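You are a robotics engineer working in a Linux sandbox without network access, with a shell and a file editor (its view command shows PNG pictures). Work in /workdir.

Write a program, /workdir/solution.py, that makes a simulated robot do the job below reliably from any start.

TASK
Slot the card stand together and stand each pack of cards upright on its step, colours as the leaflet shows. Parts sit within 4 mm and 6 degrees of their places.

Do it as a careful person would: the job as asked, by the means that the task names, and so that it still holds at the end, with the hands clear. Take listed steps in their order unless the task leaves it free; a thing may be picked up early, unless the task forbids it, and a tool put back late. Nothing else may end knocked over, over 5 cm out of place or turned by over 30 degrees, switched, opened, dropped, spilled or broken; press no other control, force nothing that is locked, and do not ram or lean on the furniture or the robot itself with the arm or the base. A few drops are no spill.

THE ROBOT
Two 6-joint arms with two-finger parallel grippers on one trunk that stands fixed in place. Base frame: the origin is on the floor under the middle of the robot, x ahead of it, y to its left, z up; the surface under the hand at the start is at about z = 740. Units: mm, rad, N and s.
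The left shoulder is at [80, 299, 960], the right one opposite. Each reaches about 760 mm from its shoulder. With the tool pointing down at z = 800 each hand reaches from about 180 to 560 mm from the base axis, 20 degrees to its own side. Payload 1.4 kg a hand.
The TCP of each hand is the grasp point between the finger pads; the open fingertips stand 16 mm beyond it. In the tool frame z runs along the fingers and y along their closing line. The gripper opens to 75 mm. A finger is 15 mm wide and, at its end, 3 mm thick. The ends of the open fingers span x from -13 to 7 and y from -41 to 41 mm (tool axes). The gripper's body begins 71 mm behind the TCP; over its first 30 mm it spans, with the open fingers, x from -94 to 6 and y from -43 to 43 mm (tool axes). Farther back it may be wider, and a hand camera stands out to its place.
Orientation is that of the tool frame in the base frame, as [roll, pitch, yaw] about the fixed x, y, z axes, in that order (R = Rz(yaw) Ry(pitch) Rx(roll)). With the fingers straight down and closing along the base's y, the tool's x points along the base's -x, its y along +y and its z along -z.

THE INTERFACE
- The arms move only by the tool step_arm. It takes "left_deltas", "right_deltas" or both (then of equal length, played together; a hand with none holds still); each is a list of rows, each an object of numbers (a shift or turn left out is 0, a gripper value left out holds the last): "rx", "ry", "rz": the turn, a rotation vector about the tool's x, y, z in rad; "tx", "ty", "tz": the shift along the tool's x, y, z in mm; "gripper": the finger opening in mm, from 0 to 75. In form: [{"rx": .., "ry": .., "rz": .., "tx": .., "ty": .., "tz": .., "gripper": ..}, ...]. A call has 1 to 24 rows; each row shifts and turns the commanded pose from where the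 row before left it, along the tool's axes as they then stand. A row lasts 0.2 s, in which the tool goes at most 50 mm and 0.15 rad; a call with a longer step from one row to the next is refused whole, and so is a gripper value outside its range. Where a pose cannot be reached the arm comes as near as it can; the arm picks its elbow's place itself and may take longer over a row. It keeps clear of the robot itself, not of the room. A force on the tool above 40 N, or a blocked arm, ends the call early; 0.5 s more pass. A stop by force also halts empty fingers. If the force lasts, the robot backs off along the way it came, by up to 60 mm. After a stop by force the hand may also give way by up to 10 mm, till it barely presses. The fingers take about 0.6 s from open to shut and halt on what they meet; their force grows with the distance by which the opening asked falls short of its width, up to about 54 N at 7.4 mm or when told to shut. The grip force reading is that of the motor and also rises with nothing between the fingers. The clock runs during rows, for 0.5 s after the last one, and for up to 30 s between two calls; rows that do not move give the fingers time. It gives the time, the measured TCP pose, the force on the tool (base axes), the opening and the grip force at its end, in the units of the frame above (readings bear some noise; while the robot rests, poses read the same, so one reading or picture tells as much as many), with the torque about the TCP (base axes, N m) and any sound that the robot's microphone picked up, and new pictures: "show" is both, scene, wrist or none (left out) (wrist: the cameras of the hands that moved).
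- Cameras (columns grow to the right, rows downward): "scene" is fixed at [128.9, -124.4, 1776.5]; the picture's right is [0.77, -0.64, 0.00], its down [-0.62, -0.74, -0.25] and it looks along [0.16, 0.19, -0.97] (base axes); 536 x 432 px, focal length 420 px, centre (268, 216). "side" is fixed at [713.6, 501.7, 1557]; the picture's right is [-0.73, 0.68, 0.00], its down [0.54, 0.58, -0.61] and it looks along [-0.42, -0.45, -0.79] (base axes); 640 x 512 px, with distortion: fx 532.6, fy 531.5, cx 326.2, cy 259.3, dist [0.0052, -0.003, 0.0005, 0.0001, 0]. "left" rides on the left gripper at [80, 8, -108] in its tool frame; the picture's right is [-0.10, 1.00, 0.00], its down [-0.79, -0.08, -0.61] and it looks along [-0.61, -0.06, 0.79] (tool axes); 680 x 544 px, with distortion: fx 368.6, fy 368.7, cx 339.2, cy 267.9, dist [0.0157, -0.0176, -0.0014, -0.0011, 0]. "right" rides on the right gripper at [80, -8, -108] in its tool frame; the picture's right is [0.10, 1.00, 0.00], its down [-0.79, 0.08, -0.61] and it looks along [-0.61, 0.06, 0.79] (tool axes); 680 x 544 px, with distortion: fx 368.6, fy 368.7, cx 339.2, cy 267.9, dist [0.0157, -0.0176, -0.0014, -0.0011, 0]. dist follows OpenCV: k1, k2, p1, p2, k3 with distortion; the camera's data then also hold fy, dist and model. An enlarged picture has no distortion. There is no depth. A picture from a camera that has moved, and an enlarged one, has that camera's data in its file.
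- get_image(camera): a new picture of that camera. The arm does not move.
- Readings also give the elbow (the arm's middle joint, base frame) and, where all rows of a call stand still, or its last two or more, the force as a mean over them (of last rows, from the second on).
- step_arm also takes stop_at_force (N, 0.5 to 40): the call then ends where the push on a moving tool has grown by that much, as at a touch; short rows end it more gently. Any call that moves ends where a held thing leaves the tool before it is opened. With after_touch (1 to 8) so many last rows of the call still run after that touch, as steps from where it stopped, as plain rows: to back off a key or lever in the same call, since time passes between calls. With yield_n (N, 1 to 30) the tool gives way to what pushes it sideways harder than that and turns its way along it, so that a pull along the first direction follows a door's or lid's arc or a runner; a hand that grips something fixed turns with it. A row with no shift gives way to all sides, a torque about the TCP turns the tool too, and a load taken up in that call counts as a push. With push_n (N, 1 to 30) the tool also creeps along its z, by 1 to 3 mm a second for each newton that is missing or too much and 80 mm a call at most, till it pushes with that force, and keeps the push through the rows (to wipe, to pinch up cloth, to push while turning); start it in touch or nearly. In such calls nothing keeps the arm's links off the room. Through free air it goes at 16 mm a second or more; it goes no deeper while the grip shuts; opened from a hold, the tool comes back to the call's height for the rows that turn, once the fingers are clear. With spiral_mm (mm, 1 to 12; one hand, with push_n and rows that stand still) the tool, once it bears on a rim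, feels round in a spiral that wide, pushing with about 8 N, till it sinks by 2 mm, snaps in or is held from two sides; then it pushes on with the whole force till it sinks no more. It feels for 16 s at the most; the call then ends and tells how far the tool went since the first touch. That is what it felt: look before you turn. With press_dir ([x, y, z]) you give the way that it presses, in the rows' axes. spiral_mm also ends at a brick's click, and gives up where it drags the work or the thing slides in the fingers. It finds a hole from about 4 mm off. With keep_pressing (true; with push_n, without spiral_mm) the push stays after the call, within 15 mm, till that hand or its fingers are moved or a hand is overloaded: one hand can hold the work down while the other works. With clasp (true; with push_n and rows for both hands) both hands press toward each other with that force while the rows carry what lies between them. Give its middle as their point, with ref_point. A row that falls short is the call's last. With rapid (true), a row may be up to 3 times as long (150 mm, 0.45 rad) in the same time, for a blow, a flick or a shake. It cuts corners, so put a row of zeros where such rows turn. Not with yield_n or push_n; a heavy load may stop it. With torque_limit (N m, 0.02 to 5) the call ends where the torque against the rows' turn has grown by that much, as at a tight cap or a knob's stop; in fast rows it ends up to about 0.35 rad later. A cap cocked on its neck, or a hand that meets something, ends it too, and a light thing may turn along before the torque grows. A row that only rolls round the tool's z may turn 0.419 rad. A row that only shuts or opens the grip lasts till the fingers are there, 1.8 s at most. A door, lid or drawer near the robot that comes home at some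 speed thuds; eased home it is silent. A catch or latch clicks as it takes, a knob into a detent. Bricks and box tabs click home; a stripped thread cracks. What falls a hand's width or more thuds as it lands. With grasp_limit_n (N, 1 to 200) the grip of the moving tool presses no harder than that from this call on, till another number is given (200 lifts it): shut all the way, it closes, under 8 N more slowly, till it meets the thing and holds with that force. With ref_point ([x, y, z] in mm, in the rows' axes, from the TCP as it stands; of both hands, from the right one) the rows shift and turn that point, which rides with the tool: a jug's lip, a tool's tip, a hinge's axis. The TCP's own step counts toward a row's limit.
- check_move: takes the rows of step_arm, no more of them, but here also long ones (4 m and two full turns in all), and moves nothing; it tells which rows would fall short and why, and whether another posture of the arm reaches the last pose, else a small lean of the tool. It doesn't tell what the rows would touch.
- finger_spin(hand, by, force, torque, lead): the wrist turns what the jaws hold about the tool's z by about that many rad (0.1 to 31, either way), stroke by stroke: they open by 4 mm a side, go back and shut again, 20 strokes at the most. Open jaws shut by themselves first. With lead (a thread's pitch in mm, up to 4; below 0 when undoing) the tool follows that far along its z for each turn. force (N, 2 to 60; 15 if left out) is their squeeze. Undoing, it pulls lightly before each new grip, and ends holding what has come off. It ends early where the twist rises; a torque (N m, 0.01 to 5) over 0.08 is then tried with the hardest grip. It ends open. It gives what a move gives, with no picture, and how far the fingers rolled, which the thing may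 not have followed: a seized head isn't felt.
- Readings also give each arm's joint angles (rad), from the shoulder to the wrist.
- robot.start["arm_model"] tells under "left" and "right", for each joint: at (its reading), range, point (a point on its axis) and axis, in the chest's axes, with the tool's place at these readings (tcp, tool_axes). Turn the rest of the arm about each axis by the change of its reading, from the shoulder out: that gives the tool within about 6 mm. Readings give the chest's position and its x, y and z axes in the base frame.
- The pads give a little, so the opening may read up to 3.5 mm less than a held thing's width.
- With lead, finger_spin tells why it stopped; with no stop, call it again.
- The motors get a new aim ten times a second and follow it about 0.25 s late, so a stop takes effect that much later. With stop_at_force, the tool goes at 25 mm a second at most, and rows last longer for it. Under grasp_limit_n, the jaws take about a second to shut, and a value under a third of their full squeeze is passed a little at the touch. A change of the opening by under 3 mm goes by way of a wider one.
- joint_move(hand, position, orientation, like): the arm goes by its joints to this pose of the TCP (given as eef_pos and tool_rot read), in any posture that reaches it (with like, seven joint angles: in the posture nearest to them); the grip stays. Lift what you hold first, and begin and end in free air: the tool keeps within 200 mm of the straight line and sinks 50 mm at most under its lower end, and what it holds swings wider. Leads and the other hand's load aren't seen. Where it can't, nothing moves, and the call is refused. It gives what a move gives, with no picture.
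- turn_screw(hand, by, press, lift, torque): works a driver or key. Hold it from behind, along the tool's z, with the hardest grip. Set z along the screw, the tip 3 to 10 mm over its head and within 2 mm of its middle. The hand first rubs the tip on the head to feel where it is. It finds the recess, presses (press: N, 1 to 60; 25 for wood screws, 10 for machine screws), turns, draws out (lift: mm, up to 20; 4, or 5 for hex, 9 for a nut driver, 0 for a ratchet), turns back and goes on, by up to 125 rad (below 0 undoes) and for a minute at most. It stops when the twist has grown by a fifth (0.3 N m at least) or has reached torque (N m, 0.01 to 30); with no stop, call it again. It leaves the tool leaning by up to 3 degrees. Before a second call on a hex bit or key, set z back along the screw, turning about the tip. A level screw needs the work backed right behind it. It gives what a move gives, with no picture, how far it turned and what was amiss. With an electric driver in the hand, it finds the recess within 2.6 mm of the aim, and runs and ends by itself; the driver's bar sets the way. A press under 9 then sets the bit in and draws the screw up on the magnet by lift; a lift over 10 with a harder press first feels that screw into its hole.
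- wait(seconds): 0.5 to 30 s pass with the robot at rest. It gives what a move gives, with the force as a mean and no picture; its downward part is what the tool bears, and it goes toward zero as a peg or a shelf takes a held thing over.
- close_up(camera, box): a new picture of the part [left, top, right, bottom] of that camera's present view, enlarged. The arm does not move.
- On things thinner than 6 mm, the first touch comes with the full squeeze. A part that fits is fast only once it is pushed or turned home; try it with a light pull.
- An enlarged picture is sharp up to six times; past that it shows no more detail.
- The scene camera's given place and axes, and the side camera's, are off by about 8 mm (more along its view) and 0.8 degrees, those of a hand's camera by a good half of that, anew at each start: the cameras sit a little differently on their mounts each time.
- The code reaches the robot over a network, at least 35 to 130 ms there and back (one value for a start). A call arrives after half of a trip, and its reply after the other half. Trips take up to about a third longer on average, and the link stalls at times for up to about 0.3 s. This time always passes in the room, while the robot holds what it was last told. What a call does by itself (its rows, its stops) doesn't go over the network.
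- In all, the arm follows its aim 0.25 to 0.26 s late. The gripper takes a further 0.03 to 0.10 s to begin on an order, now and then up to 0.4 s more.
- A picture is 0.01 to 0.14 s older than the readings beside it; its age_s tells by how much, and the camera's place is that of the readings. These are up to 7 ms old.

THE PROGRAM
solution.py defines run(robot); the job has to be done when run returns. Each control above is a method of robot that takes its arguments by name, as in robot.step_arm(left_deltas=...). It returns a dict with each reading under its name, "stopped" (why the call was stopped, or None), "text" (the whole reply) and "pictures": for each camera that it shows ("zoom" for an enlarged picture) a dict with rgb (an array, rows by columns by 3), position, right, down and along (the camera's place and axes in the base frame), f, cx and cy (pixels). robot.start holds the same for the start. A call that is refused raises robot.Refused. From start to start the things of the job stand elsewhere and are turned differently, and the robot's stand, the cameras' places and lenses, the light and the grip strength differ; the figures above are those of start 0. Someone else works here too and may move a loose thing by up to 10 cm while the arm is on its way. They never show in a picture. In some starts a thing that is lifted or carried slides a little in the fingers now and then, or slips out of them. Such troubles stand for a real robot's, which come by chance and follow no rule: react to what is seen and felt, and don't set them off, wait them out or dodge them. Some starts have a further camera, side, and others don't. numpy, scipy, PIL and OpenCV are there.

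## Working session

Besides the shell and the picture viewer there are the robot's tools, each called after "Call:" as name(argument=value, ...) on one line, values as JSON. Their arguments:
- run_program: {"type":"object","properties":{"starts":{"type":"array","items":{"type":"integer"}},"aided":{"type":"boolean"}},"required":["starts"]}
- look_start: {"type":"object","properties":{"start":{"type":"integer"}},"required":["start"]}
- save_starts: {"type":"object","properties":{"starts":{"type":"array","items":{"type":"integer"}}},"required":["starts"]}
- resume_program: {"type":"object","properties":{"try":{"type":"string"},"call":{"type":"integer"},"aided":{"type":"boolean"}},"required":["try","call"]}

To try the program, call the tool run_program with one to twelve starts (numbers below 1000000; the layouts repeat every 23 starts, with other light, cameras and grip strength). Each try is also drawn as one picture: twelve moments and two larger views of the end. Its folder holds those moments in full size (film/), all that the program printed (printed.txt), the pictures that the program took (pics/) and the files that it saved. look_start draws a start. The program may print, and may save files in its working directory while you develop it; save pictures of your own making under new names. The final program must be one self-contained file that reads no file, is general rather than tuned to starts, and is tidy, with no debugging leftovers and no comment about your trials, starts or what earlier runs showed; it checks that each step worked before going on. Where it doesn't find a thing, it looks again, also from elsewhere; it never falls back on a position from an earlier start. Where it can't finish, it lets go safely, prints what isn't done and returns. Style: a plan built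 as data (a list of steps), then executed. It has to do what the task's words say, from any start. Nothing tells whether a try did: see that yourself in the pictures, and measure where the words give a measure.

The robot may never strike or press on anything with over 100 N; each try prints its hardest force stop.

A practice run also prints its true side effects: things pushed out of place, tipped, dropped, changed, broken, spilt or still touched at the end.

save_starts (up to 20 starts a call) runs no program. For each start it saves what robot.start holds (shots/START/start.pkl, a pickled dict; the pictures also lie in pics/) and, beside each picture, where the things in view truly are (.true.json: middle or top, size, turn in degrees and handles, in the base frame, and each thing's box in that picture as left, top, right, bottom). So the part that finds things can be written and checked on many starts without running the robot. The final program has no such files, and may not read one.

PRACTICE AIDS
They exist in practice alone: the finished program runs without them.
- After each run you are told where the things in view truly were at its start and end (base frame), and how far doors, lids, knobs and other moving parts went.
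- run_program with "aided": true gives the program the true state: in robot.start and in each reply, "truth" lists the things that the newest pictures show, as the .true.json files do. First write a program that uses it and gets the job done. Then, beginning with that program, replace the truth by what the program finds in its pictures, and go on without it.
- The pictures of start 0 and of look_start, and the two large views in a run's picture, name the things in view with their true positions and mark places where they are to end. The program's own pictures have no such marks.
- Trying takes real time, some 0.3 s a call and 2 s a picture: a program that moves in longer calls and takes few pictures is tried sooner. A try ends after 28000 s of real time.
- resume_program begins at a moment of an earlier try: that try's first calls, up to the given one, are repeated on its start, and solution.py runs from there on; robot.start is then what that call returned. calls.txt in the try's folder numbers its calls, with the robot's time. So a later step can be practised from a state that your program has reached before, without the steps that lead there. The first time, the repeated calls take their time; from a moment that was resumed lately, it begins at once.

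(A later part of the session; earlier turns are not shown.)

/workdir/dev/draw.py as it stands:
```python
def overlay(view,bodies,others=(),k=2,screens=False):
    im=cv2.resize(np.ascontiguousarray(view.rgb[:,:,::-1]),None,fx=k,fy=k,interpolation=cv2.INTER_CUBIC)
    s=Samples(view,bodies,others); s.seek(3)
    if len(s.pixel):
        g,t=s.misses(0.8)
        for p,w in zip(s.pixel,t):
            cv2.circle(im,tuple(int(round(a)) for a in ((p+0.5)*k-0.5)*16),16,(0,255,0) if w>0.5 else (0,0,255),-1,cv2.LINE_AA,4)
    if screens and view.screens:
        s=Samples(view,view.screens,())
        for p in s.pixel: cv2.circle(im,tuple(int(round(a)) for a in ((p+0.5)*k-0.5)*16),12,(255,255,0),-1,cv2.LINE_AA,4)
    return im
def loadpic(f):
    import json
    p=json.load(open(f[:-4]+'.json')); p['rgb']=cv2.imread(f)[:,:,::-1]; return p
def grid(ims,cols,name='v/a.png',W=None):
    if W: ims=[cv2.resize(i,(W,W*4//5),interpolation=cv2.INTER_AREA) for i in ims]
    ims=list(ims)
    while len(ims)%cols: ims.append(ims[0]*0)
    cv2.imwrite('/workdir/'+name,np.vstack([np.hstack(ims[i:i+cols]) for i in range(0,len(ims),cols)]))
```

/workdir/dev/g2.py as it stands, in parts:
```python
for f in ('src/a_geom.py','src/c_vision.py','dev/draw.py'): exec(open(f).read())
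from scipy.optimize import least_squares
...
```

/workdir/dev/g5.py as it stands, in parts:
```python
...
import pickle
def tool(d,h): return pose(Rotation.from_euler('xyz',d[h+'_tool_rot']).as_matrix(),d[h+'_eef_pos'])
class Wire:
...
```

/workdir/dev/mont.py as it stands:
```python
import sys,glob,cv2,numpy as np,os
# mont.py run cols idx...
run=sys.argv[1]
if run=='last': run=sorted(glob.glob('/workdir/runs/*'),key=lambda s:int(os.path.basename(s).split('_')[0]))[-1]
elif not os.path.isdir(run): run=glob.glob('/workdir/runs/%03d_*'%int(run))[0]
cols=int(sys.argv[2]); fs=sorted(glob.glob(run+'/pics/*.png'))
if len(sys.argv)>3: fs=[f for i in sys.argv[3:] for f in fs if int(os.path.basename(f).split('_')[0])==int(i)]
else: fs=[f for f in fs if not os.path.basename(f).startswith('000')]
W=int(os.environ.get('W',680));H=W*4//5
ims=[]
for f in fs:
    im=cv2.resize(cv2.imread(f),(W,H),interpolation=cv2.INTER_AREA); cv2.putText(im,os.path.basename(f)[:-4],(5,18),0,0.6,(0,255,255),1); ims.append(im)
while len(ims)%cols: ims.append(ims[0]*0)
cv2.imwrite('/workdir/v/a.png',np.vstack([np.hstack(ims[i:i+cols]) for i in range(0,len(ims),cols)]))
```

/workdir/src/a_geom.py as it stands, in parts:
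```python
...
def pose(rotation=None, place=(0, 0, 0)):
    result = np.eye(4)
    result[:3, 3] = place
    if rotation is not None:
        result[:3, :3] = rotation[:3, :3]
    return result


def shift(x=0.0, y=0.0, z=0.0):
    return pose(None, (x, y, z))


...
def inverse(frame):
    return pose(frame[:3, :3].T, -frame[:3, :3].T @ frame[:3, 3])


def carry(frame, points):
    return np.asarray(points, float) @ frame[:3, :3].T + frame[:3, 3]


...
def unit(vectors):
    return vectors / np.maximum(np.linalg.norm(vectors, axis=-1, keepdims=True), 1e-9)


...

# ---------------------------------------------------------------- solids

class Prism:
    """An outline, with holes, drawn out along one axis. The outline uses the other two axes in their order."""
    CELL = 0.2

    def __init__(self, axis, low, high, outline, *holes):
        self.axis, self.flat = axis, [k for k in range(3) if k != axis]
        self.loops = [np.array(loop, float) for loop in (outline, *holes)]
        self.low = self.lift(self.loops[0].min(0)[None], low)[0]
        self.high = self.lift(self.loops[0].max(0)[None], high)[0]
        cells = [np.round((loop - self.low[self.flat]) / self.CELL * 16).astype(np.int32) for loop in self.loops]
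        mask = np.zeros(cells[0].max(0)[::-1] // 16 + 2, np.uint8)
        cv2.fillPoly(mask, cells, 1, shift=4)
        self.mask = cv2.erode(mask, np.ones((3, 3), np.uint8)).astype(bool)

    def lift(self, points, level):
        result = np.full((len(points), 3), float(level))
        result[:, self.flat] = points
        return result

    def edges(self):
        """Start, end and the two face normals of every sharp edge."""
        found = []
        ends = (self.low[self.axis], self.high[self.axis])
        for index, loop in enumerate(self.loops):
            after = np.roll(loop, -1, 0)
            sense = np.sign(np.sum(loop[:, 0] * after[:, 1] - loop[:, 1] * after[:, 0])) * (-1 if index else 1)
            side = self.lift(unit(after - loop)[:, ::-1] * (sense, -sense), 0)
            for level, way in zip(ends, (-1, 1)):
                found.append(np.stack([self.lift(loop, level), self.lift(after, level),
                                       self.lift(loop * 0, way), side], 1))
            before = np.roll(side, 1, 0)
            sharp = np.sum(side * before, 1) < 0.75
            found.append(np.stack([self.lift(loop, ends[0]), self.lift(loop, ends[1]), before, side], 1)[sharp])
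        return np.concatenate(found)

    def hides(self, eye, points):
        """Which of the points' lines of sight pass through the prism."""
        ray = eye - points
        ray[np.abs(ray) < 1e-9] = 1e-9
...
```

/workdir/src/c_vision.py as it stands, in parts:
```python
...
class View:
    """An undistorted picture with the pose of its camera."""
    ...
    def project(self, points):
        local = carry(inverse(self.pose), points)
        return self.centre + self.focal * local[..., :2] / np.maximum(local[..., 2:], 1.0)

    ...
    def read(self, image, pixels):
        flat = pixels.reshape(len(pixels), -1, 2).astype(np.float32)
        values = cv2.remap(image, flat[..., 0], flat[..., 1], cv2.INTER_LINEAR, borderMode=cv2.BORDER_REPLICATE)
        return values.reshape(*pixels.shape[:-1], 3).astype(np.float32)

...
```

View /workdir/v/a.png

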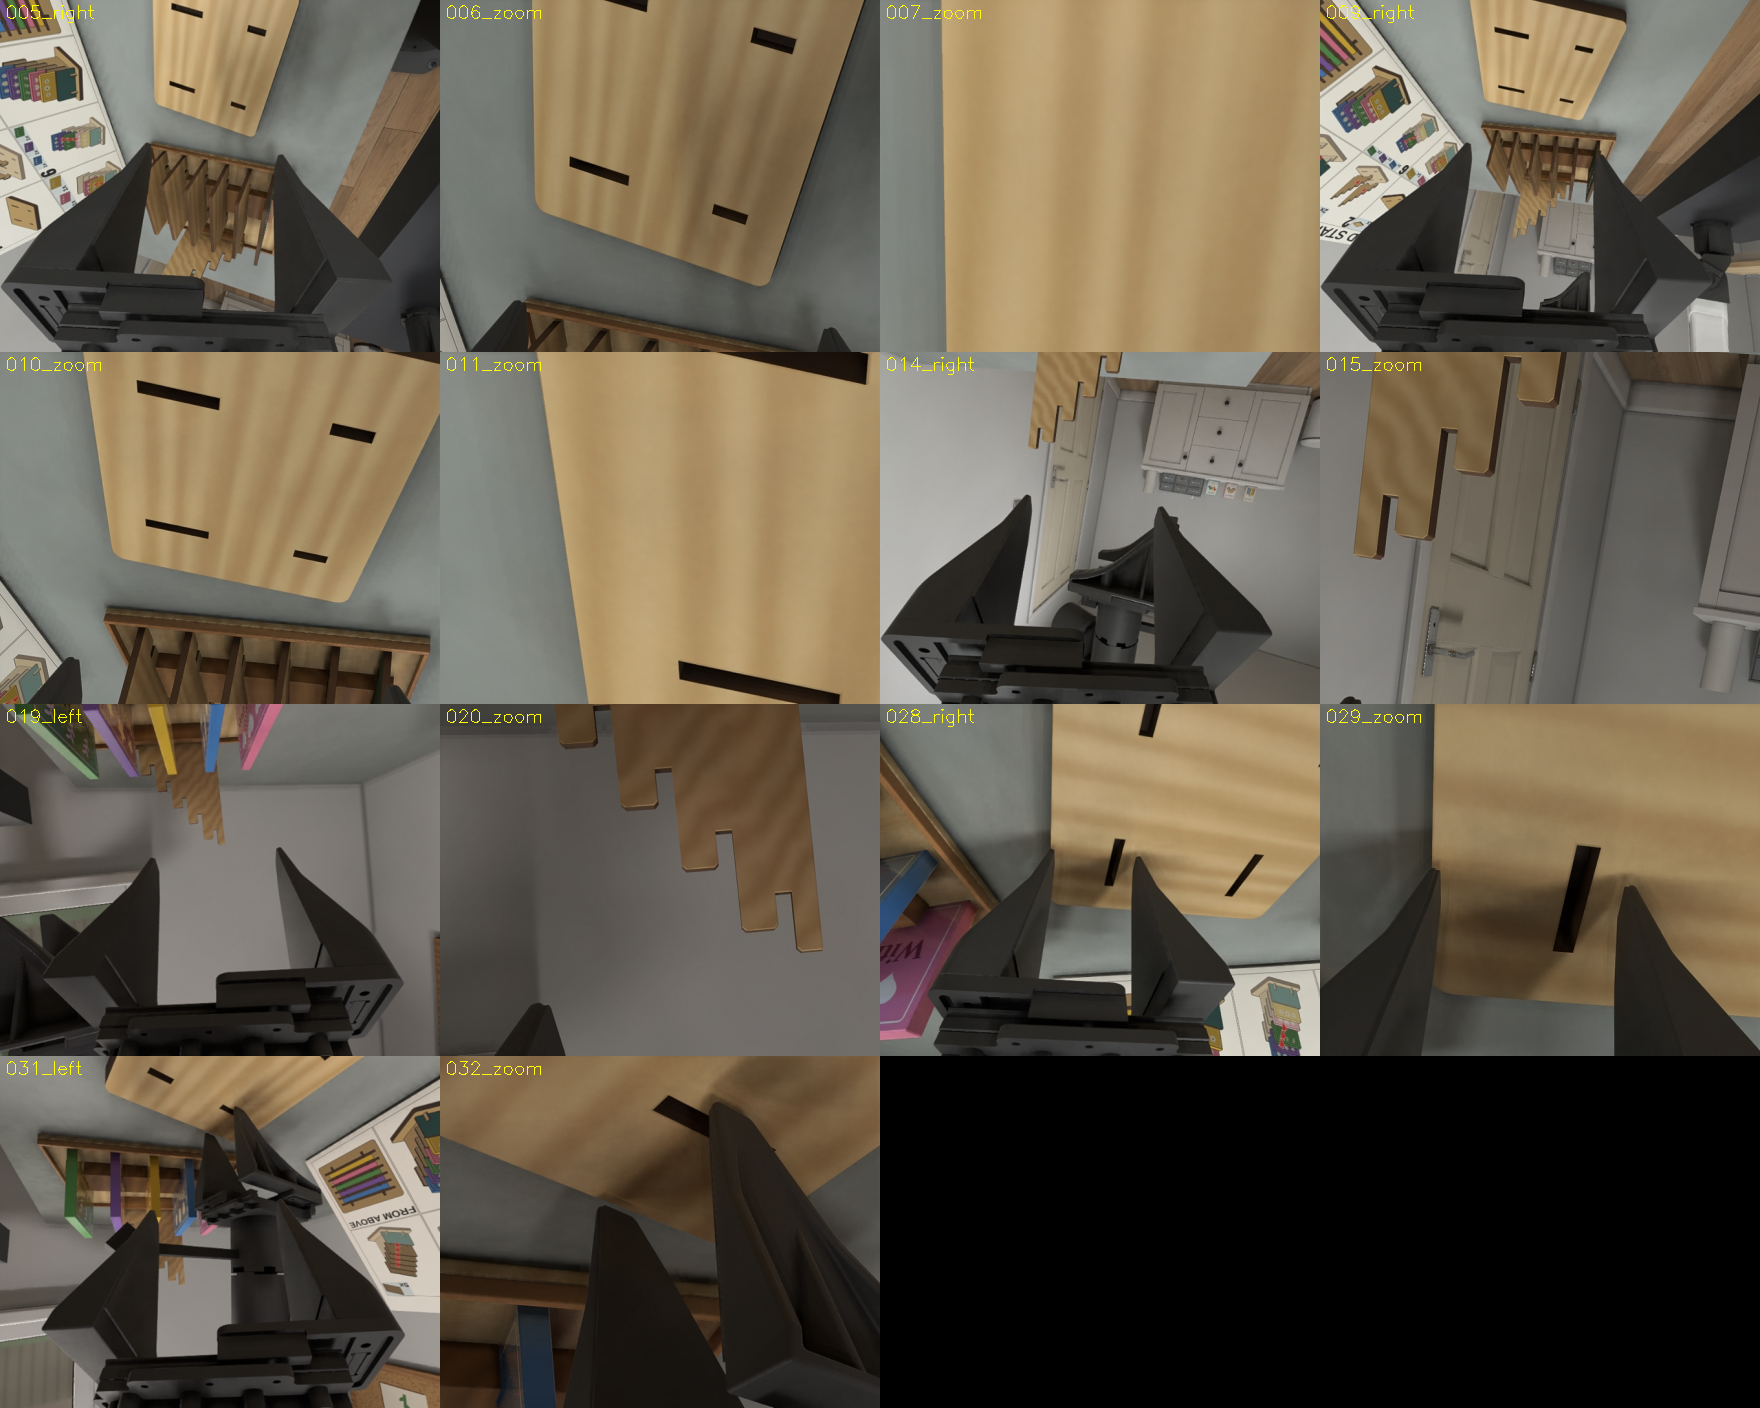

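```bash
cd /workdir; cat > dev/truth.py <<'EOF'
import json,glob
def truth(s):
    T={}
    for f in glob.glob(f'/workdir/shots/{s}/pics/*.true.json'):
        for t in json.load(open(f))['things']: T[(t['name'],tuple(t['centre']))]=t
    return list(T.values())
EOF
python3 - <<'EOF'
exec(open('/workdir/dev/truth.py').read())
names=set()
for s in range(23):
    T=truth(s); names|={t['name'] for t in T}
    print(s,[(t['name'][:6],*[int(a) for a in t['centre'][:2]],int(t['yaw']+90)) for t in T if any(k in t['name'] for k in('tray','base'))],[(t['name'],t['centre'],t['size'],t['yaw'],t['tilt']) for t in T if not any(k in t['name'] for k in('tray','base','slat','pack','cheek'))])
print(names)
EOF
python3 - <<'EOF'
import cv2,numpy as np
ims=[cv2.resize(cv2.imread(f'/workdir/shots/{s}/pics/000_{c}.png'),(600,480)) for s,c in((3,'side'),(7,'side'),(12,'side'),(3,'scene'),(7,'scene'),(12,'scene'))]
cv2.imwrite('/workdir/v/a.png',np.vstack([np.hstack(ims[:3]),np.hstack(ims[3:])]))
EOF
```

```text
0 [('card s', 436, 74, 175), ('slat t', 402, 358, 0), ('card p', 400, -187, -1)] []
1 [('card s', 507, 34, 202), ('card p', 513, -234, 12), ('slat t', 500, 305, 0)] []
2 [('card s', 409, 52, 172), ('slat t', 444, 313, 0), ('card p', 470, -209, 12)] []
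3 [('card s', 449, 15, 73), ('slat t', 500, 265, 5), ('card p', 514, -277, 4)] []
4 [('card s', 435, -9, 251), ('slat t', 495, 256, 7), ('card p', 511, -275, -5)] []
5 [('card s', 509, 69, -71), ('slat t', 442, 377, -23), ('card p', 461, -179, -3)] []
6 [('card s', 460, -15, -67), ('card p', 450, -265, 0), ('slat t', 443, 266, -11)] []
7 [('card s', 488, -123, 100), ('card p', 451, -380, -3), ('slat t', 449, 149, 4)] []
8 [('card s', 544, -13, 72), ('slat t', 496, 269, -5), ('card p', 500, -265, 0)] []
9 [('card s', 503, -5, 258), ('slat t', 498, 261, -3), ('card p', 504, -259, -1)] []
10 [('card s', 395, -131, 182), ('slat t', 494, 160, 5), ('card p', 510, -375, -2)] []
11 [('card s', 401, 36, -11), ('card p', 391, -240, 9), ('slat t', 400, 305, 0)] []
12 [('card s', 422, -7, 251), ('card p', 471, -281, 10), ('slat t', 450, 253, -2)] []
13 [('card s', 439, -100, 26), ('slat t', 500, 166, 0), ('card p', 501, -389, 5)] []
14 [('card s', 456, 35, 32), ('slat t', 443, 303, -1), ('card p', 457, -234, 0)] []
15 [('card s', 465, -99, 123), ('card p', 493, -365, 0), ('slat t', 491, 169, -2)] []
16 [('card s', 360, 38, 166), ('card p', 462, -229, 3), ('slat t', 450, 314, -16)] []
17 [('card s', 466, 16, 84), ('slat t', 503, 275, -2), ('card p', 512, -273, -4)] []
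18 [('card s', 514, -39, 187), ('card p', 461, -314, -4), ('slat t', 447, 212, -3)] []
19 [('card s', 545, 40, 71), ('card p', 505, -238, 17), ('slat t', 500, 305, 0)] []
20 [('card s', 435, -3, 207), ('card p', 446, -266, 1), ('slat t', 450, 255, 0)] []
21 [('card s', 329, 70, 189), ('slat t', 393, 350, -3), ('card p', 394, -177, 5)] []
22 [('card s', 467, -27, 58), ('card p', 452, -288, 8), ('slat t', 448, 267, -4)] []
{'card pack tray', 'yellow notecard pack', 'slat tray', 'purple notecard pack', 'card stand base', 'pink notecard pack', 'plain slat', 'stepped cheek', 'green notecard pack', 'blue notecard pack', 'teal name slat'}
```

View /workdir/v/a.png

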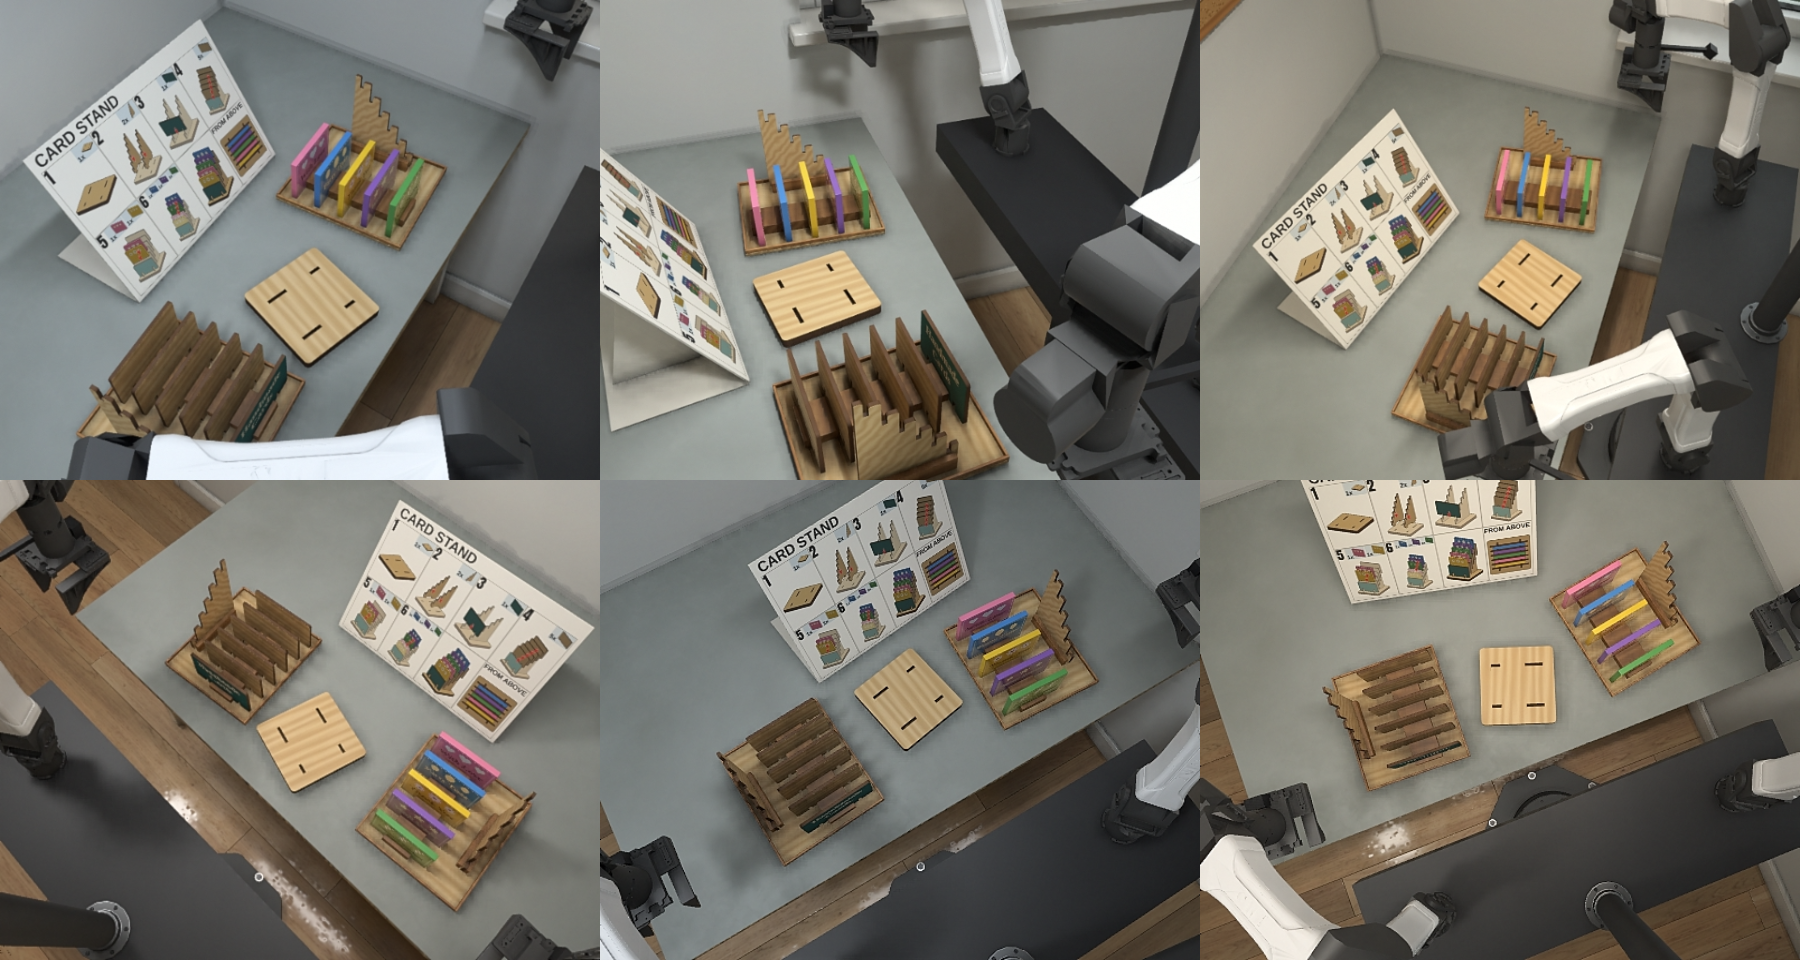

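```bash
cd /workdir; python3 - <<'EOF'
import re
s=open('src/a_geom.py').read()
i=s.index('# ---------------------------------------------------------------- solids')
s=s[:i]+'''# ---------------------------------------------------------------- solids

class Prism:
    """An outline, with holes, drawn out along one axis. The outline uses the other two axes in their order."""

    def __init__(self, axis, low, high, outline, *holes):
        self.axis, self.flat = axis, [k for k in range(3) if k != axis]
        self.loops = [np.array(loop, float) for loop in (outline, *holes)]
        self.low = self.lift(self.loops[0].min(0)[None], low)[0]
        self.high = self.lift(self.loops[0].max(0)[None], high)[0]
        self.cell = max(0.2, np.ptp(self.loops[0], axis=0).max() / 700)
        cells = [np.round((loop - self.low[self.flat]) / self.cell * 16).astype(np.int32) for loop in self.loops]
        mask = np.zeros(cells[0].max(0)[::-1] // 16 + 2, np.uint8)
        cv2.fillPoly(mask, cells, 1, shift=4)
        self.solid = cv2.erode(mask, np.ones((3, 3), np.uint8)).astype(bool)
        self.gaps = (cv2.distanceTransform(1 - mask, cv2.DIST_L2, 3) * self.cell).astype(np.float16)

    def lift(self, points, level):
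        result = np.full((len(points), 3), float(level))
        result[:, self.flat] = points
        return result

    def cells(self, points):
        cell = np.round((points - self.low)[..., self.flat] / self.cell).astype(int)
        return cell[..., 1], cell[..., 0]

    def edges(self):
        """Start, end and the two face normals of every sharp edge."""
        found = []
        ends = (self.low[self.axis], self.high[self.axis])
        for index, loop in enumerate(self.loops):
            after = np.roll(loop, -1, 0)
            sense = np.sign(np.sum(loop[:, 0] * after[:, 1] - loop[:, 1] * after[:, 0])) * (-1 if index else 1)
            side = self.lift(unit(after - loop)[:, ::-1] * (sense, -sense), 0)
            for level, way in zip(ends, (-1, 1)):
                found.append(np.stack([self.lift(loop, level), self.lift(after, level),
                                       self.lift(loop * 0, way), side], 1))
            before = np.roll(side, 1, 0)
            sharp = np.sum(side * before, 1) < 0.75
            found.append(np.stack([self.lift(loop, ends[0]), self.lift(loop, ends[1]), before, side], 1)[sharp])
        return np.concatenate(found)

    def hides(self, eye, points):
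        """Which of the points' lines of sight pass through the prism."""
        ray = eye - points
        ray[np.abs(ray) < 1e-9] = 1e-9
        first, second = (self.low + 0.05 - points) / ray, (self.high - 0.05 - points) / ray
        enter = np.maximum(np.minimum(first, second).max(1), 0)
        leave = np.minimum(np.maximum(first, second).min(1), 1)
        hidden = leave > enter
        if hidden.any():
            share = enter[hidden, None] + (leave - enter)[hidden, None] * np.linspace(0, 1, 9)
            spots = points[hidden, None] + share[..., None] * ray[hidden, None]
            hidden[hidden] = self.solid[self.cells(spots)].any(1)
        return hidden

    def distance(self, points):
        nearest = np.clip(points, self.low, self.high)
        return np.hypot(np.linalg.norm(points - nearest, axis=-1), self.gaps[self.cells(nearest)])


def rectangle(u0, u1, v0, v1):
    return [(u0, v0), (u1, v0), (u1, v1), (u0, v1)]


def box(x0, x1, y0, y1, z0, z1):
    return Prism(2, z0, z1, rectangle(x0, x1, y0, y1))


def corner(u, v, radius, quarter):
    """A rounded corner about (u, v); quarter 0 faces +u +v and the others follow anticlockwise."""
    angles = (quarter + np.linspace(0, 1, 5)) * np.pi / 2
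    return list(zip(u + radius * np.cos(angles), v + radius * np.sin(angles)))


class Shape:
    """A rigid thing made of prisms. Its edges are sought in pictures; its studs stand for it in tests for room."""

    def __init__(self, *prisms, edges=None):
        self.prisms = prisms
        outline = np.concatenate([prism.edges() for prism in prisms])
        self.edges = outline if edges is None else edges
        self.low = np.min([prism.low for prism in prisms], 0)
        self.high = np.max([prism.high for prism in prisms], 0)
        studs = np.concatenate([np.linspace(a, b, int(np.linalg.norm(b - a) / 18) + 2) for a, b in outline[:, :2]])
        self.studs = studs[np.unique(np.floor(studs / 8), axis=0, return_index=True)[1]]


class Body:
    """A shape at a pose."""

    def __init__(self, name, shape, frame=None):
        self.name, self.shape = name, shape
        self.pose = np.eye(4) if frame is None else frame

    def middle(self):
        return self.pose @ shift(*(self.shape.low + self.shape.high) / 2)

    def studs(self):
        return carry(self.pose, self.shape.studs)

    def hides(self, eye, points):
        back = inverse(self.pose)
        eye, points = carry(back, eye), carry(back, points)
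        return np.any([prism.hides(eye, points) for prism in self.shape.prisms], 0)


def room(points, bodies, most=60.0):
    """The least distance from each set of points to the bodies, up to a limit."""
    flat = points.reshape(-1, 3)
    least = np.full(len(flat), most)
    squares = np.einsum("ij,ij->i", flat, flat)
    for body in bodies:
        middle, radius = body.middle()[:3, 3], np.linalg.norm(body.shape.high - body.shape.low) / 2 + most
        near = np.flatnonzero(squares - 2 * flat @ middle < radius ** 2 - middle @ middle)
        local = carry(inverse(body.pose), flat[near])
        keep = np.all((local > body.shape.low - most) & (local < body.shape.high + most), 1)
        near, local = near[keep], local[keep]
        for prism in body.shape.prisms if len(near) else ():
            least[near] = np.minimum(least[near], prism.distance(local))
    return least.reshape(points.shape[:-1]).min(-1)
'''
s=s.replace('''def carry(frame, points):
    return np.asarray(points, float) @ frame[:3, :3].T + frame[:3, 3]
''','''def carry(frame, points):
    return np.asarray(points, float) @ frame[:3, :3].T + frame[:3, 3]
''')
open('src/a_geom.py','w').write(s)
EOF
cat > dev/t1.py <<'EOF'
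__name__='x'
exec(open('dev/g2.py').read()); exec(open('dev/truth.py').read())
import pickle
for s in range(23):
    d=pickle.load(open(f'shots/{s}/start.pkl','rb')); p=d['pictures']['scene']
    print(s,d['left_eef_pos'],d['right_eef_pos'],np.round(p['position']),p['f'],p['rgb'].shape)
def tri(vs,ps):
    A=0;b=0
    for v,p in zip(vs,ps):
        r=unit(v.pose[:3,:3]@np.r_[(np.array(p)*v.size[0]/600-v.centre)/v.focal,1]); M=np.eye(3)-np.outer(r,r); A=A+M;b=b+M@v.pose[:3,3]
    return np.linalg.solve(A,b)
d=pickle.load(open(f'shots/3/start.pkl','rb')); vs=[View(d['pictures'][c]) for c in('side','scene')]
for a,b in(((23,160),(400,20)),((205,20),(594,146)),((139,301),(338,147)),((275,175),(492,262))): print(tri(vs,(a,b)))
d=pickle.load(open(f'shots/7/start.pkl','rb')); v=View(d['pictures']['side'])
def onz(v,p,z):
    r=v.pose[:3,:3]@np.r_[(np.array(p)*v.size[0]/600-v.centre)/v.focal,1]; return v.pose[:3,3]+r*(z-v.pose[2,3])/r[2]
print(onz(v,(262,118),740),onz(v,(336,124),893),onz(v,(442,108),893),onz(v,(490,290),893))
EOF
python3 dev/t1.py
```

```text
0 [333.1, 280.5, 962.5] [291.1, -415.1, 980.4] [ 129. -124. 1776.] 419.7 (432, 536, 3)
1 [306.1, 135.7, 962.9] [325.7, -82.2, 962.9] [ 606.  288. 1698.] 471.9 (432, 536, 3)
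2 [241.7, 489.8, 961.9] [281.0, -437.4, 1016.7] [  98.  285. 1771.] 511.6 (432, 536, 3)
3 [261.7, 466.0, 1001.6] [265.2, -463.2, 1021.5] [ 147. -243. 1782.] 484.6 (432, 536, 3)
4 [266.1, 462.1, 960.8] [260.9, -464.6, 1021.4] [  55.  -23. 2153.] 593.5 (432, 536, 3)
5 [335.5, 273.8, 1000.7] [292.4, -416.4, 960.1] [ 392.  251. 1804.] 440.9 (432, 536, 3)
6 [256.8, 93.4, 1003.3] [265.3, -463.4, 960.7] [ 230.   39. 1787.] 456.9 (432, 536, 3)
7 [294.8, 406.1, 960.7] [263.7, -583.7, 964.0] [ 121.   97. 1820.] 493.2 (432, 536, 3)
8 [260.2, 463.3, 960.5] [263.8, -463.9, 996.5] [ 260.  146. 1832.] 459.6 (432, 536, 3)
9 [263.1, 466.4, 960.8] [259.4, -461.2, 961.4] [ 264.  142. 1837.] 399.3 (432, 536, 3)
10 [296.5, 406.5, 987.9] [262.8, -584.2, 964.0] [ 295. -453. 1810.] 512.7 (432, 536, 3)
11 [248.9, 481.7, 1011.9] [311.0, -111.2, 990.7] [  50. -159. 2094.] 593.5 (432, 536, 3)
12 [265.4, 459.4, 961.0] [257.3, -467.7, 960.1] [ 249.  104. 1827.] 447.6 (432, 536, 3)
13 [292.4, 413.4, 961.1] [220.6, -504.0, 1024.2] [ 201.   10. 1853.] 437.5 (432, 536, 3)
14 [307.9, 126.9, 963.5] [276.8, -444.7, 984.9] [  80.  228. 2099.] 593.5 (432, 536, 3)
15 [287.5, 417.8, 960.8] [301.3, -254.2, 1012.4] [ 264.  123. 1793.] 399.6 (432, 536, 3)
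16 [243.4, 486.6, 963.3] [280.7, -438.7, 960.7] [ 210. -223. 1803.] 504.0 (432, 536, 3)
17 [260.5, 469.6, 995.7] [264.0, -458.5, 1013.5] [ 150. -141. 1812.] 421.8 (432, 536, 3)
18 [276.9, 444.9, 960.1] [367.9, -223.4, 963.0] [ 138.  157. 1760.] 462.1 (432, 536, 3)
19 [252.6, 476.3, 1012.2] [273.1, -448.6, 960.2] [ 225.  146. 1839.] 453.6 (432, 536, 3)
20 [263.8, 461.8, 960.9] [258.7, -462.2, 960.6] [  69. -236. 2129.] 593.5 (432, 536, 3)
21 [315.5, 233.8, 1007.2] [292.7, -410.6, 959.9] [  83. -298. 2073.] 593.5 (432, 536, 3)
22 [259.8, 82.7, 1020.6] [255.0, -468.2, 957.9] [ 278.  130. 1763.] 450.0 (432, 536, 3)
[ 841.45  166.98 1011.06]
[ 837.16 -246.08 1019.12]
[692.65 163.73 751.8 ]
[ 714.19 -248.71  700.17]
[ 267.52 -711.7   740.  ] [ 204.27 -365.92  893.  ] [ -18.81 -364.22  893.  ] [161.2  130.16 893.  ]
```

```bash
cd /workdir; cat > src/b_kit.py <<'EOF'


# ---------------------------------------------------------------- the kit
# In every part's frame x runs from the stand's front to its back, y to the left and z up.

TABLE = 740.0
BASE_TOP = 18.5
STEP_RUN, STEP_RISE = 21.0, 26.0
FIRST_NOTCH = (-52.5, 15.0)
NOTCH_HALF, NOTCH_DEPTH, CHAMFER = 3.3, 14.0, 1.5
CHEEK_APART = 45.0
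TABS, TAB_DEPTH = ((-56.0, -36.0), (18.0, 56.0)), 12.0


def notch(step):
    """The middle of the floor of a cheek's notch."""
    return np.array([FIRST_NOTCH[0] + step * STEP_RUN, 0.0, FIRST_NOTCH[1] + step * STEP_RISE])


def cheek_shape():
    outline = [(-66, 0), (-66, FIRST_NOTCH[1] + NOTCH_DEPTH)]
    for x, _, z in map(notch, range(6)):
        front, back, low, high = x - NOTCH_HALF, x + NOTCH_HALF, z + NOTCH_DEPTH, min(z + NOTCH_DEPTH + STEP_RISE, 169)
        outline += [(front - CHAMFER, low), (front, low - CHAMFER), (front, z), (back, z),
                    (back, high - CHAMFER), (back + CHAMFER, high)]
    outline += [(66, 169), (66, 0)]
    for front, back in TABS[::-1]:
        outline += [(back, 0), (back, CHAMFER - TAB_DEPTH), (back - CHAMFER, -TAB_DEPTH),
                    (front + CHAMFER, -TAB_DEPTH), (front, CHAMFER - TAB_DEPTH), (front, 0)]
    return Shape(Prism(1, -3, 3, outline))


def slat_shape():
    outline = corner(70, 79, 5, 0) + corner(-70, 79, 5, 1) + corner(-70, 5, 5, 2)
    for y in (-CHEEK_APART, CHEEK_APART):
        right, left = y - NOTCH_HALF, y + NOTCH_HALF
        outline += [(right - CHAMFER, 0), (right, CHAMFER), (right, NOTCH_DEPTH), (left, NOTCH_DEPTH),
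                    (left, CHAMFER), (left + CHAMFER, 0)]
    return Shape(Prism(0, -3, 3, outline + corner(70, 5, 5, 3)))


def base_shape():
    outline = corner(72, 77, 8, 0) + corner(-72, 77, 8, 1) + corner(-72, -77, 8, 2) + corner(72, -77, 8, 3)
    slots = [rectangle(front - 0.3, back + 0.3, y - NOTCH_HALF, y + NOTCH_HALF)
             for y in (-CHEEK_APART, CHEEK_APART) for front, back in TABS]
    return Shape(Prism(2, -BASE_TOP, 0, outline, *slots))


def tray_shape():
    rim = Prism(2, 0, 18, rectangle(-130, 130, -115, 115), rectangle(-126, 126, -111, 111))
    return Shape(rim, box(-128, 128, -113, 113, 0, 8), edges=rim.edges())


CHEEK, SLAT, BASE, TRAY = cheek_shape(), slat_shape(), base_shape(), tray_shape()
PACK = Shape(box(-6, 6, -64, 64, 0, 90))
EOF
cat > src/d_body.py <<'EOF'


# ---------------------------------------------------------------- the arms' build
# Joints, from the shoulder out: pan, shoulder, elbow, wrist pitch, wrist yaw, roll. Side is 1 on the left, else -1.

LOWEST = np.array([-1.5, -1.2, 0.50, -1.536, -1.536, -2.059])
HIGHEST = np.array([1.5, 1.9, 2.75, 1.536, 1.536, 2.059])
JOINT_AXES = (2, 1, 1, 1, 0, 2)
UPPER_ARM, FOREARM, ELBOW_SET, WRIST = 264.0, 245.0, 60.0, 74.0
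TOOL = np.array([44.0, 0.0, 166.3])
DOWN = pose(np.diag([-1.0, 1.0, -1.0]))
LINKS = {1: Shape(box(-33, 33, -45, 45, -30, 297)),
         2: Shape(box(-88, 33, -45, 45, -33, 70), box(-88, -32, -38, 38, 70, 275)),
         3: Shape(box(-75, 25, -33, 33, -25, 104))}


def shoulder(side):
    return np.array([60.0, 300.0 * side, 960.0])


def link_frames(side, joints):
    """The frame after each joint, the last moved on to the TCP. Takes one posture or an array of them."""
    joints = np.asarray(joints, float)
    starts = (shoulder(side), (20, 0, 0), (0, 0, UPPER_ARM), (-ELBOW_SET, 0, FOREARM), (0, 0, WRIST), (0, 0, 0))
    frames = [np.eye(4)]
    for index, (axis, start) in enumerate(zip(JOINT_AXES, starts)):
        step = np.broadcast_to(shift(*start), joints.shape[:-1] + (4, 4)).copy()
        a, b, angle = (axis + 1) % 3, (axis + 2) % 3, joints[..., index]
        step[..., a, a] = step[..., b, b] = np.cos(angle)
        step[..., b, a], step[..., a, b] = np.sin(angle), -np.sin(angle)
        frames.append(frames[-1] @ step)
    return frames[1:-1] + [frames[-1] @ shift(*TOOL)]


def forward(side, joints):
    return link_frames(side, joints)[-1]


def backward(side, tool):
    """The joints that put the TCP at a pose, or at each of an array of poses. Out of reach, the elbow is straight."""
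    axes = tool[..., :3, :3]
    wrist = tool[..., :3, 3] - axes @ TOOL - shoulder(side)
    pan = np.arctan2(wrist[..., 1], wrist[..., 0])
    cos, sin = np.cos(pan)[..., None], np.sin(pan)[..., None]
    outward, across = cos * axes[..., 0, :] + sin * axes[..., 1, :], cos * axes[..., 1, :] - sin * axes[..., 0, :]
    pitch = np.arctan2(outward[..., 2], axes[..., 2, 2]) % (2 * np.pi)
    out = np.hypot(wrist[..., 0], wrist[..., 1]) - 20 - WRIST * np.sin(pitch)
    up = wrist[..., 2] - WRIST * np.cos(pitch)
    forearm = np.hypot(ELBOW_SET, FOREARM)
    bend = np.arccos(np.clip((out ** 2 + up ** 2 - UPPER_ARM ** 2 - forearm ** 2) / (2 * UPPER_ARM * forearm), -1, 1))
    lean = np.arctan2(out, up) - np.arctan2(forearm * np.sin(bend), UPPER_ARM + forearm * np.cos(bend))
    elbow = bend + np.arctan2(ELBOW_SET, FOREARM)
    return np.stack([pan, lean, elbow, pitch - lean - elbow, -np.arcsin(np.clip(across[..., 2], -1, 1)),
                     np.arctan2(across[..., 0], across[..., 1])], -1)


def jacobian(side, joints):
    """How the TCP shifts and turns, along its own axes, with each joint."""
    frames = link_frames(side, joints)
    local = inverse(frames[-1]) @ np.array(frames[:-1] + [frames[-1] @ shift(*-TOOL)])
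    axes = local[np.arange(6), :3, JOINT_AXES]
    return np.c_[np.cross(local[:, :3, 3], axes), axes].T


def leeway(joints):
    """How far the joint that is nearest to its limit is from it."""
    return np.minimum(joints - LOWEST, HIGHEST - joints).min(-1)


@lru_cache(maxsize=None)
def hand_shape(opening, fingers=True):
    """The gripper in the tool's frame; its edges are those of the fingers that its own camera sees."""
    prisms = [box(-94, 6, -43, 43, -101, -68), box(-73, -15, -29, 29, -190, -101),
              box(-15, 70, -10, 10, -140, -125), box(68, 102, -22, 22, -140, -106)]
    edges = []
    for side in (-1, 1):
        slices = [(3.5, [(6.5, 16), (-6, 16), (-10, 8.5), (-21, -4), (6.5, -4)]),
                  (8, [(6.5, -4), (-21, -4), (-38, -23), (6.5, -23)]),
                  (15, [(6.5, -23), (-38, -23), (-55, -42), (6.5, -42)]),
                  (22, [(6.5, -42), (-55, -42), (-92, -62), (-92, -75), (6.5, -75)])]
        for thickness, outline in slices if fingers else ():
            prisms.append(Prism(1, *sorted(side * (opening / 2 + np.array([0, thickness]))), outline))
        for ends in (((-10, -0.4, 8.5), (-38, 1.0, -23.4)), ((6.5, 2.86, 10), (6.5, 5.34, -4)),
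                     ((6.5, 7.22, -14), (6.5, 18.93, -42))):
            edges.append([(x, side * (y + opening / 2), z) for x, y, z in ends] + [(0.6, 0, -0.8)] * 2)
    return Shape(*prisms, edges=np.array(edges))
EOF
sed -i '1i from functools import lru_cache\n' src/a_geom.py
cat > dev/lib.py <<'EOF'
import glob,pickle,sys,time
for f in sorted(glob.glob('/workdir/src/*.py'))+['/workdir/dev/draw.py','/workdir/dev/truth.py']: exec(compile(open(f).read(),f,'exec'))
np.set_printoptions(precision=2,suppress=True,linewidth=170)
def start(s): return pickle.load(open(f'/workdir/shots/{s}/start.pkl','rb'))
def tool(d,h): return pose(Rotation.from_euler('xyz',d[h+'_tool_rot']).as_matrix(),d[h+'_eef_pos'])
def wire(v,bodies,k=1,im=None,col=(0,255,255)):
    if im is None: im=cv2.resize(np.ascontiguousarray(v.rgb[:,:,::-1]),None,fx=k,fy=k,interpolation=cv2.INTER_CUBIC)
    for b in bodies:
        for p in b.shape.prisms:
            for e in p.edges():
                P=carry(b.pose,e[:2])
                if carry(inverse(v.pose),P)[:,2].min()<5: continue
                a,c=((v.project(P)+.5)*k-.5)*16
                cv2.line(im,tuple(int(x) for x in a),tuple(int(x) for x in c),col,1,cv2.LINE_AA,4)
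    return im
EOF
cat > dev/t2.py <<'EOF'
exec(open('dev/lib.py').read())
ims=[]
def bodies(d):
    B=[Body('plat',Shape(box(-60,140,-380,380,860,893)))]
    for h,sd in(('left',1),('right',-1)):
        q=backward(sd,tool(d,h)); F=link_frames(sd,q)
        B+=[Body('l',LINKS[k],F[k]) for k in LINKS]+[Body('h',hand_shape(round(d[h+'_grip_width'])),F[-1])]
    return B
for s,c in((0,'side'),(12,'side'),(0,'scene'),(1,'side')):
    d=start(s); ims.append(wire(View(d['pictures'][c]),bodies(d),2))
for r,n in(('008_start57',31),('008_start11',14)):
    L=pickle.load(open(f'runs/{r}/log.pkl','rb')); p=loadpic(glob.glob(f'runs/{r}/pics/{n:03d}_*.png')[0])
    for e in L:
        for c,pp in e['r'].get('pictures',{}).items():
            if c!='zoom' and np.allclose(pp['position'],p['position'],atol=.3): d=e['last']
    ims.append(wire(View(p),bodies(d),1))
grid(ims,3,W=640)
EOF
python3 dev/t2.py
```

```text
(no output)
```

View /workdir/v/a.png

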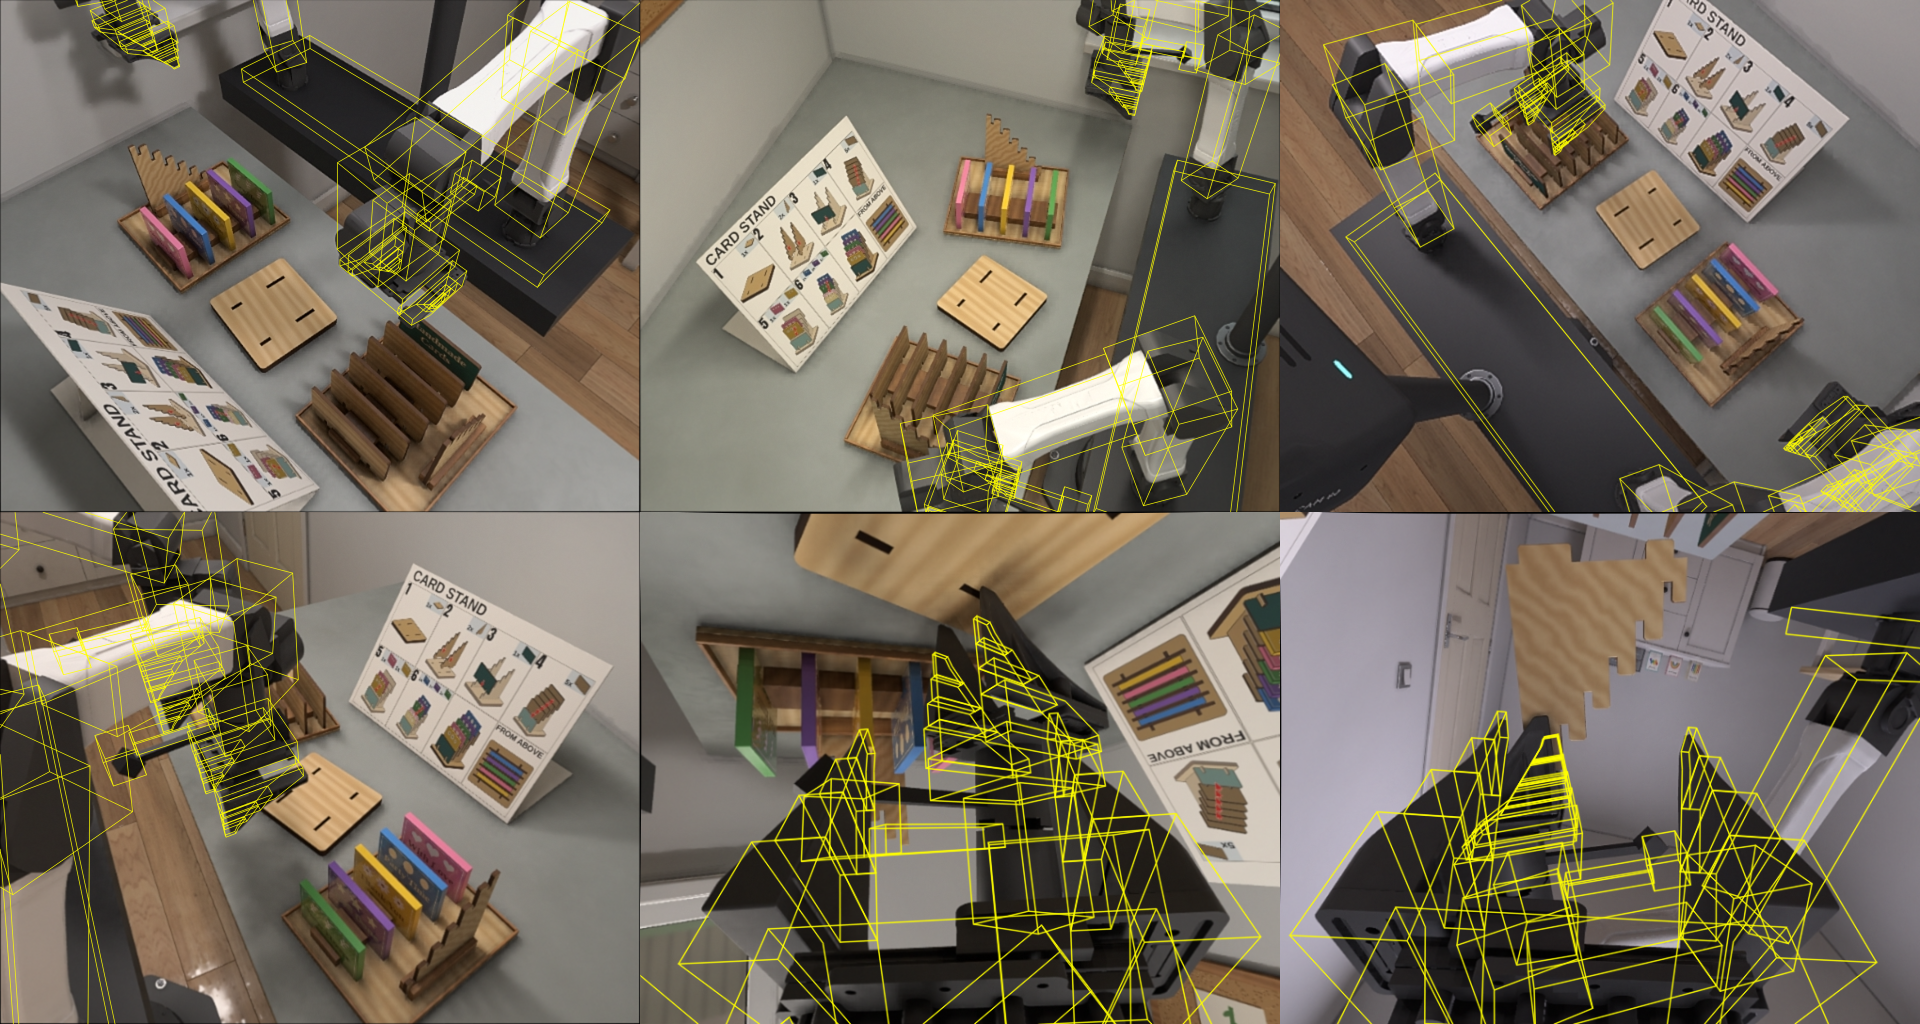

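```bash
cd /workdir; cat > dev/t3.py <<'EOF'
__name__='x'
exec(open('dev/g2.py').read())
exec(open('dev/lib.py').read())
def onz(v,p,z,W=640):
    r=v.pose[:3,:3]@np.r_[(np.array(p)*v.size[0]/W-v.centre)/v.focal,1]; return v.pose[:3,3]+r*(z-v.pose[2,3])/r[2]
v=View(start(0)['pictures']['side']); print(onz(v,(220,75),893),onz(v,(548,305),893),onz(v,(310,38),893))
v=View(start(0)['pictures']['scene']); print(onz(v,(198,392),893),onz(v,(54,228),893))
v=View(start(12)['pictures']['scene']); print(onz(v,(410,423),893,600),onz(v,(152,402),893,600),onz(v,(565,240),893,600))
v=View(start(3)['pictures']['scene']); print(onz(v,(104,445),893,600))
def tray(X,Y,h,t):
    return Shape(Prism(2, 0, h, rectangle(-X, X, -Y, Y), rectangle(-X+t, X-t, -Y+t, Y-t)))
W=500
os=__import__('os'); os.system('W=620 python3 dev/mont.py runs/003_start4 3')
EOF
python3 dev/t3.py
```

```text
[ 187.73 -391.35  893.  ] [183.18 415.3  893.  ] [ -52.41 -368.97  893.  ]
[-34.13   2.82 893.  ] [-65.41 409.97 893.  ]
[-13.07  -8.19 893.  ] [186.82 412.5  893.  ] [ 188.82 -407.96  893.  ]
[-32.25   1.46 893.  ]
```

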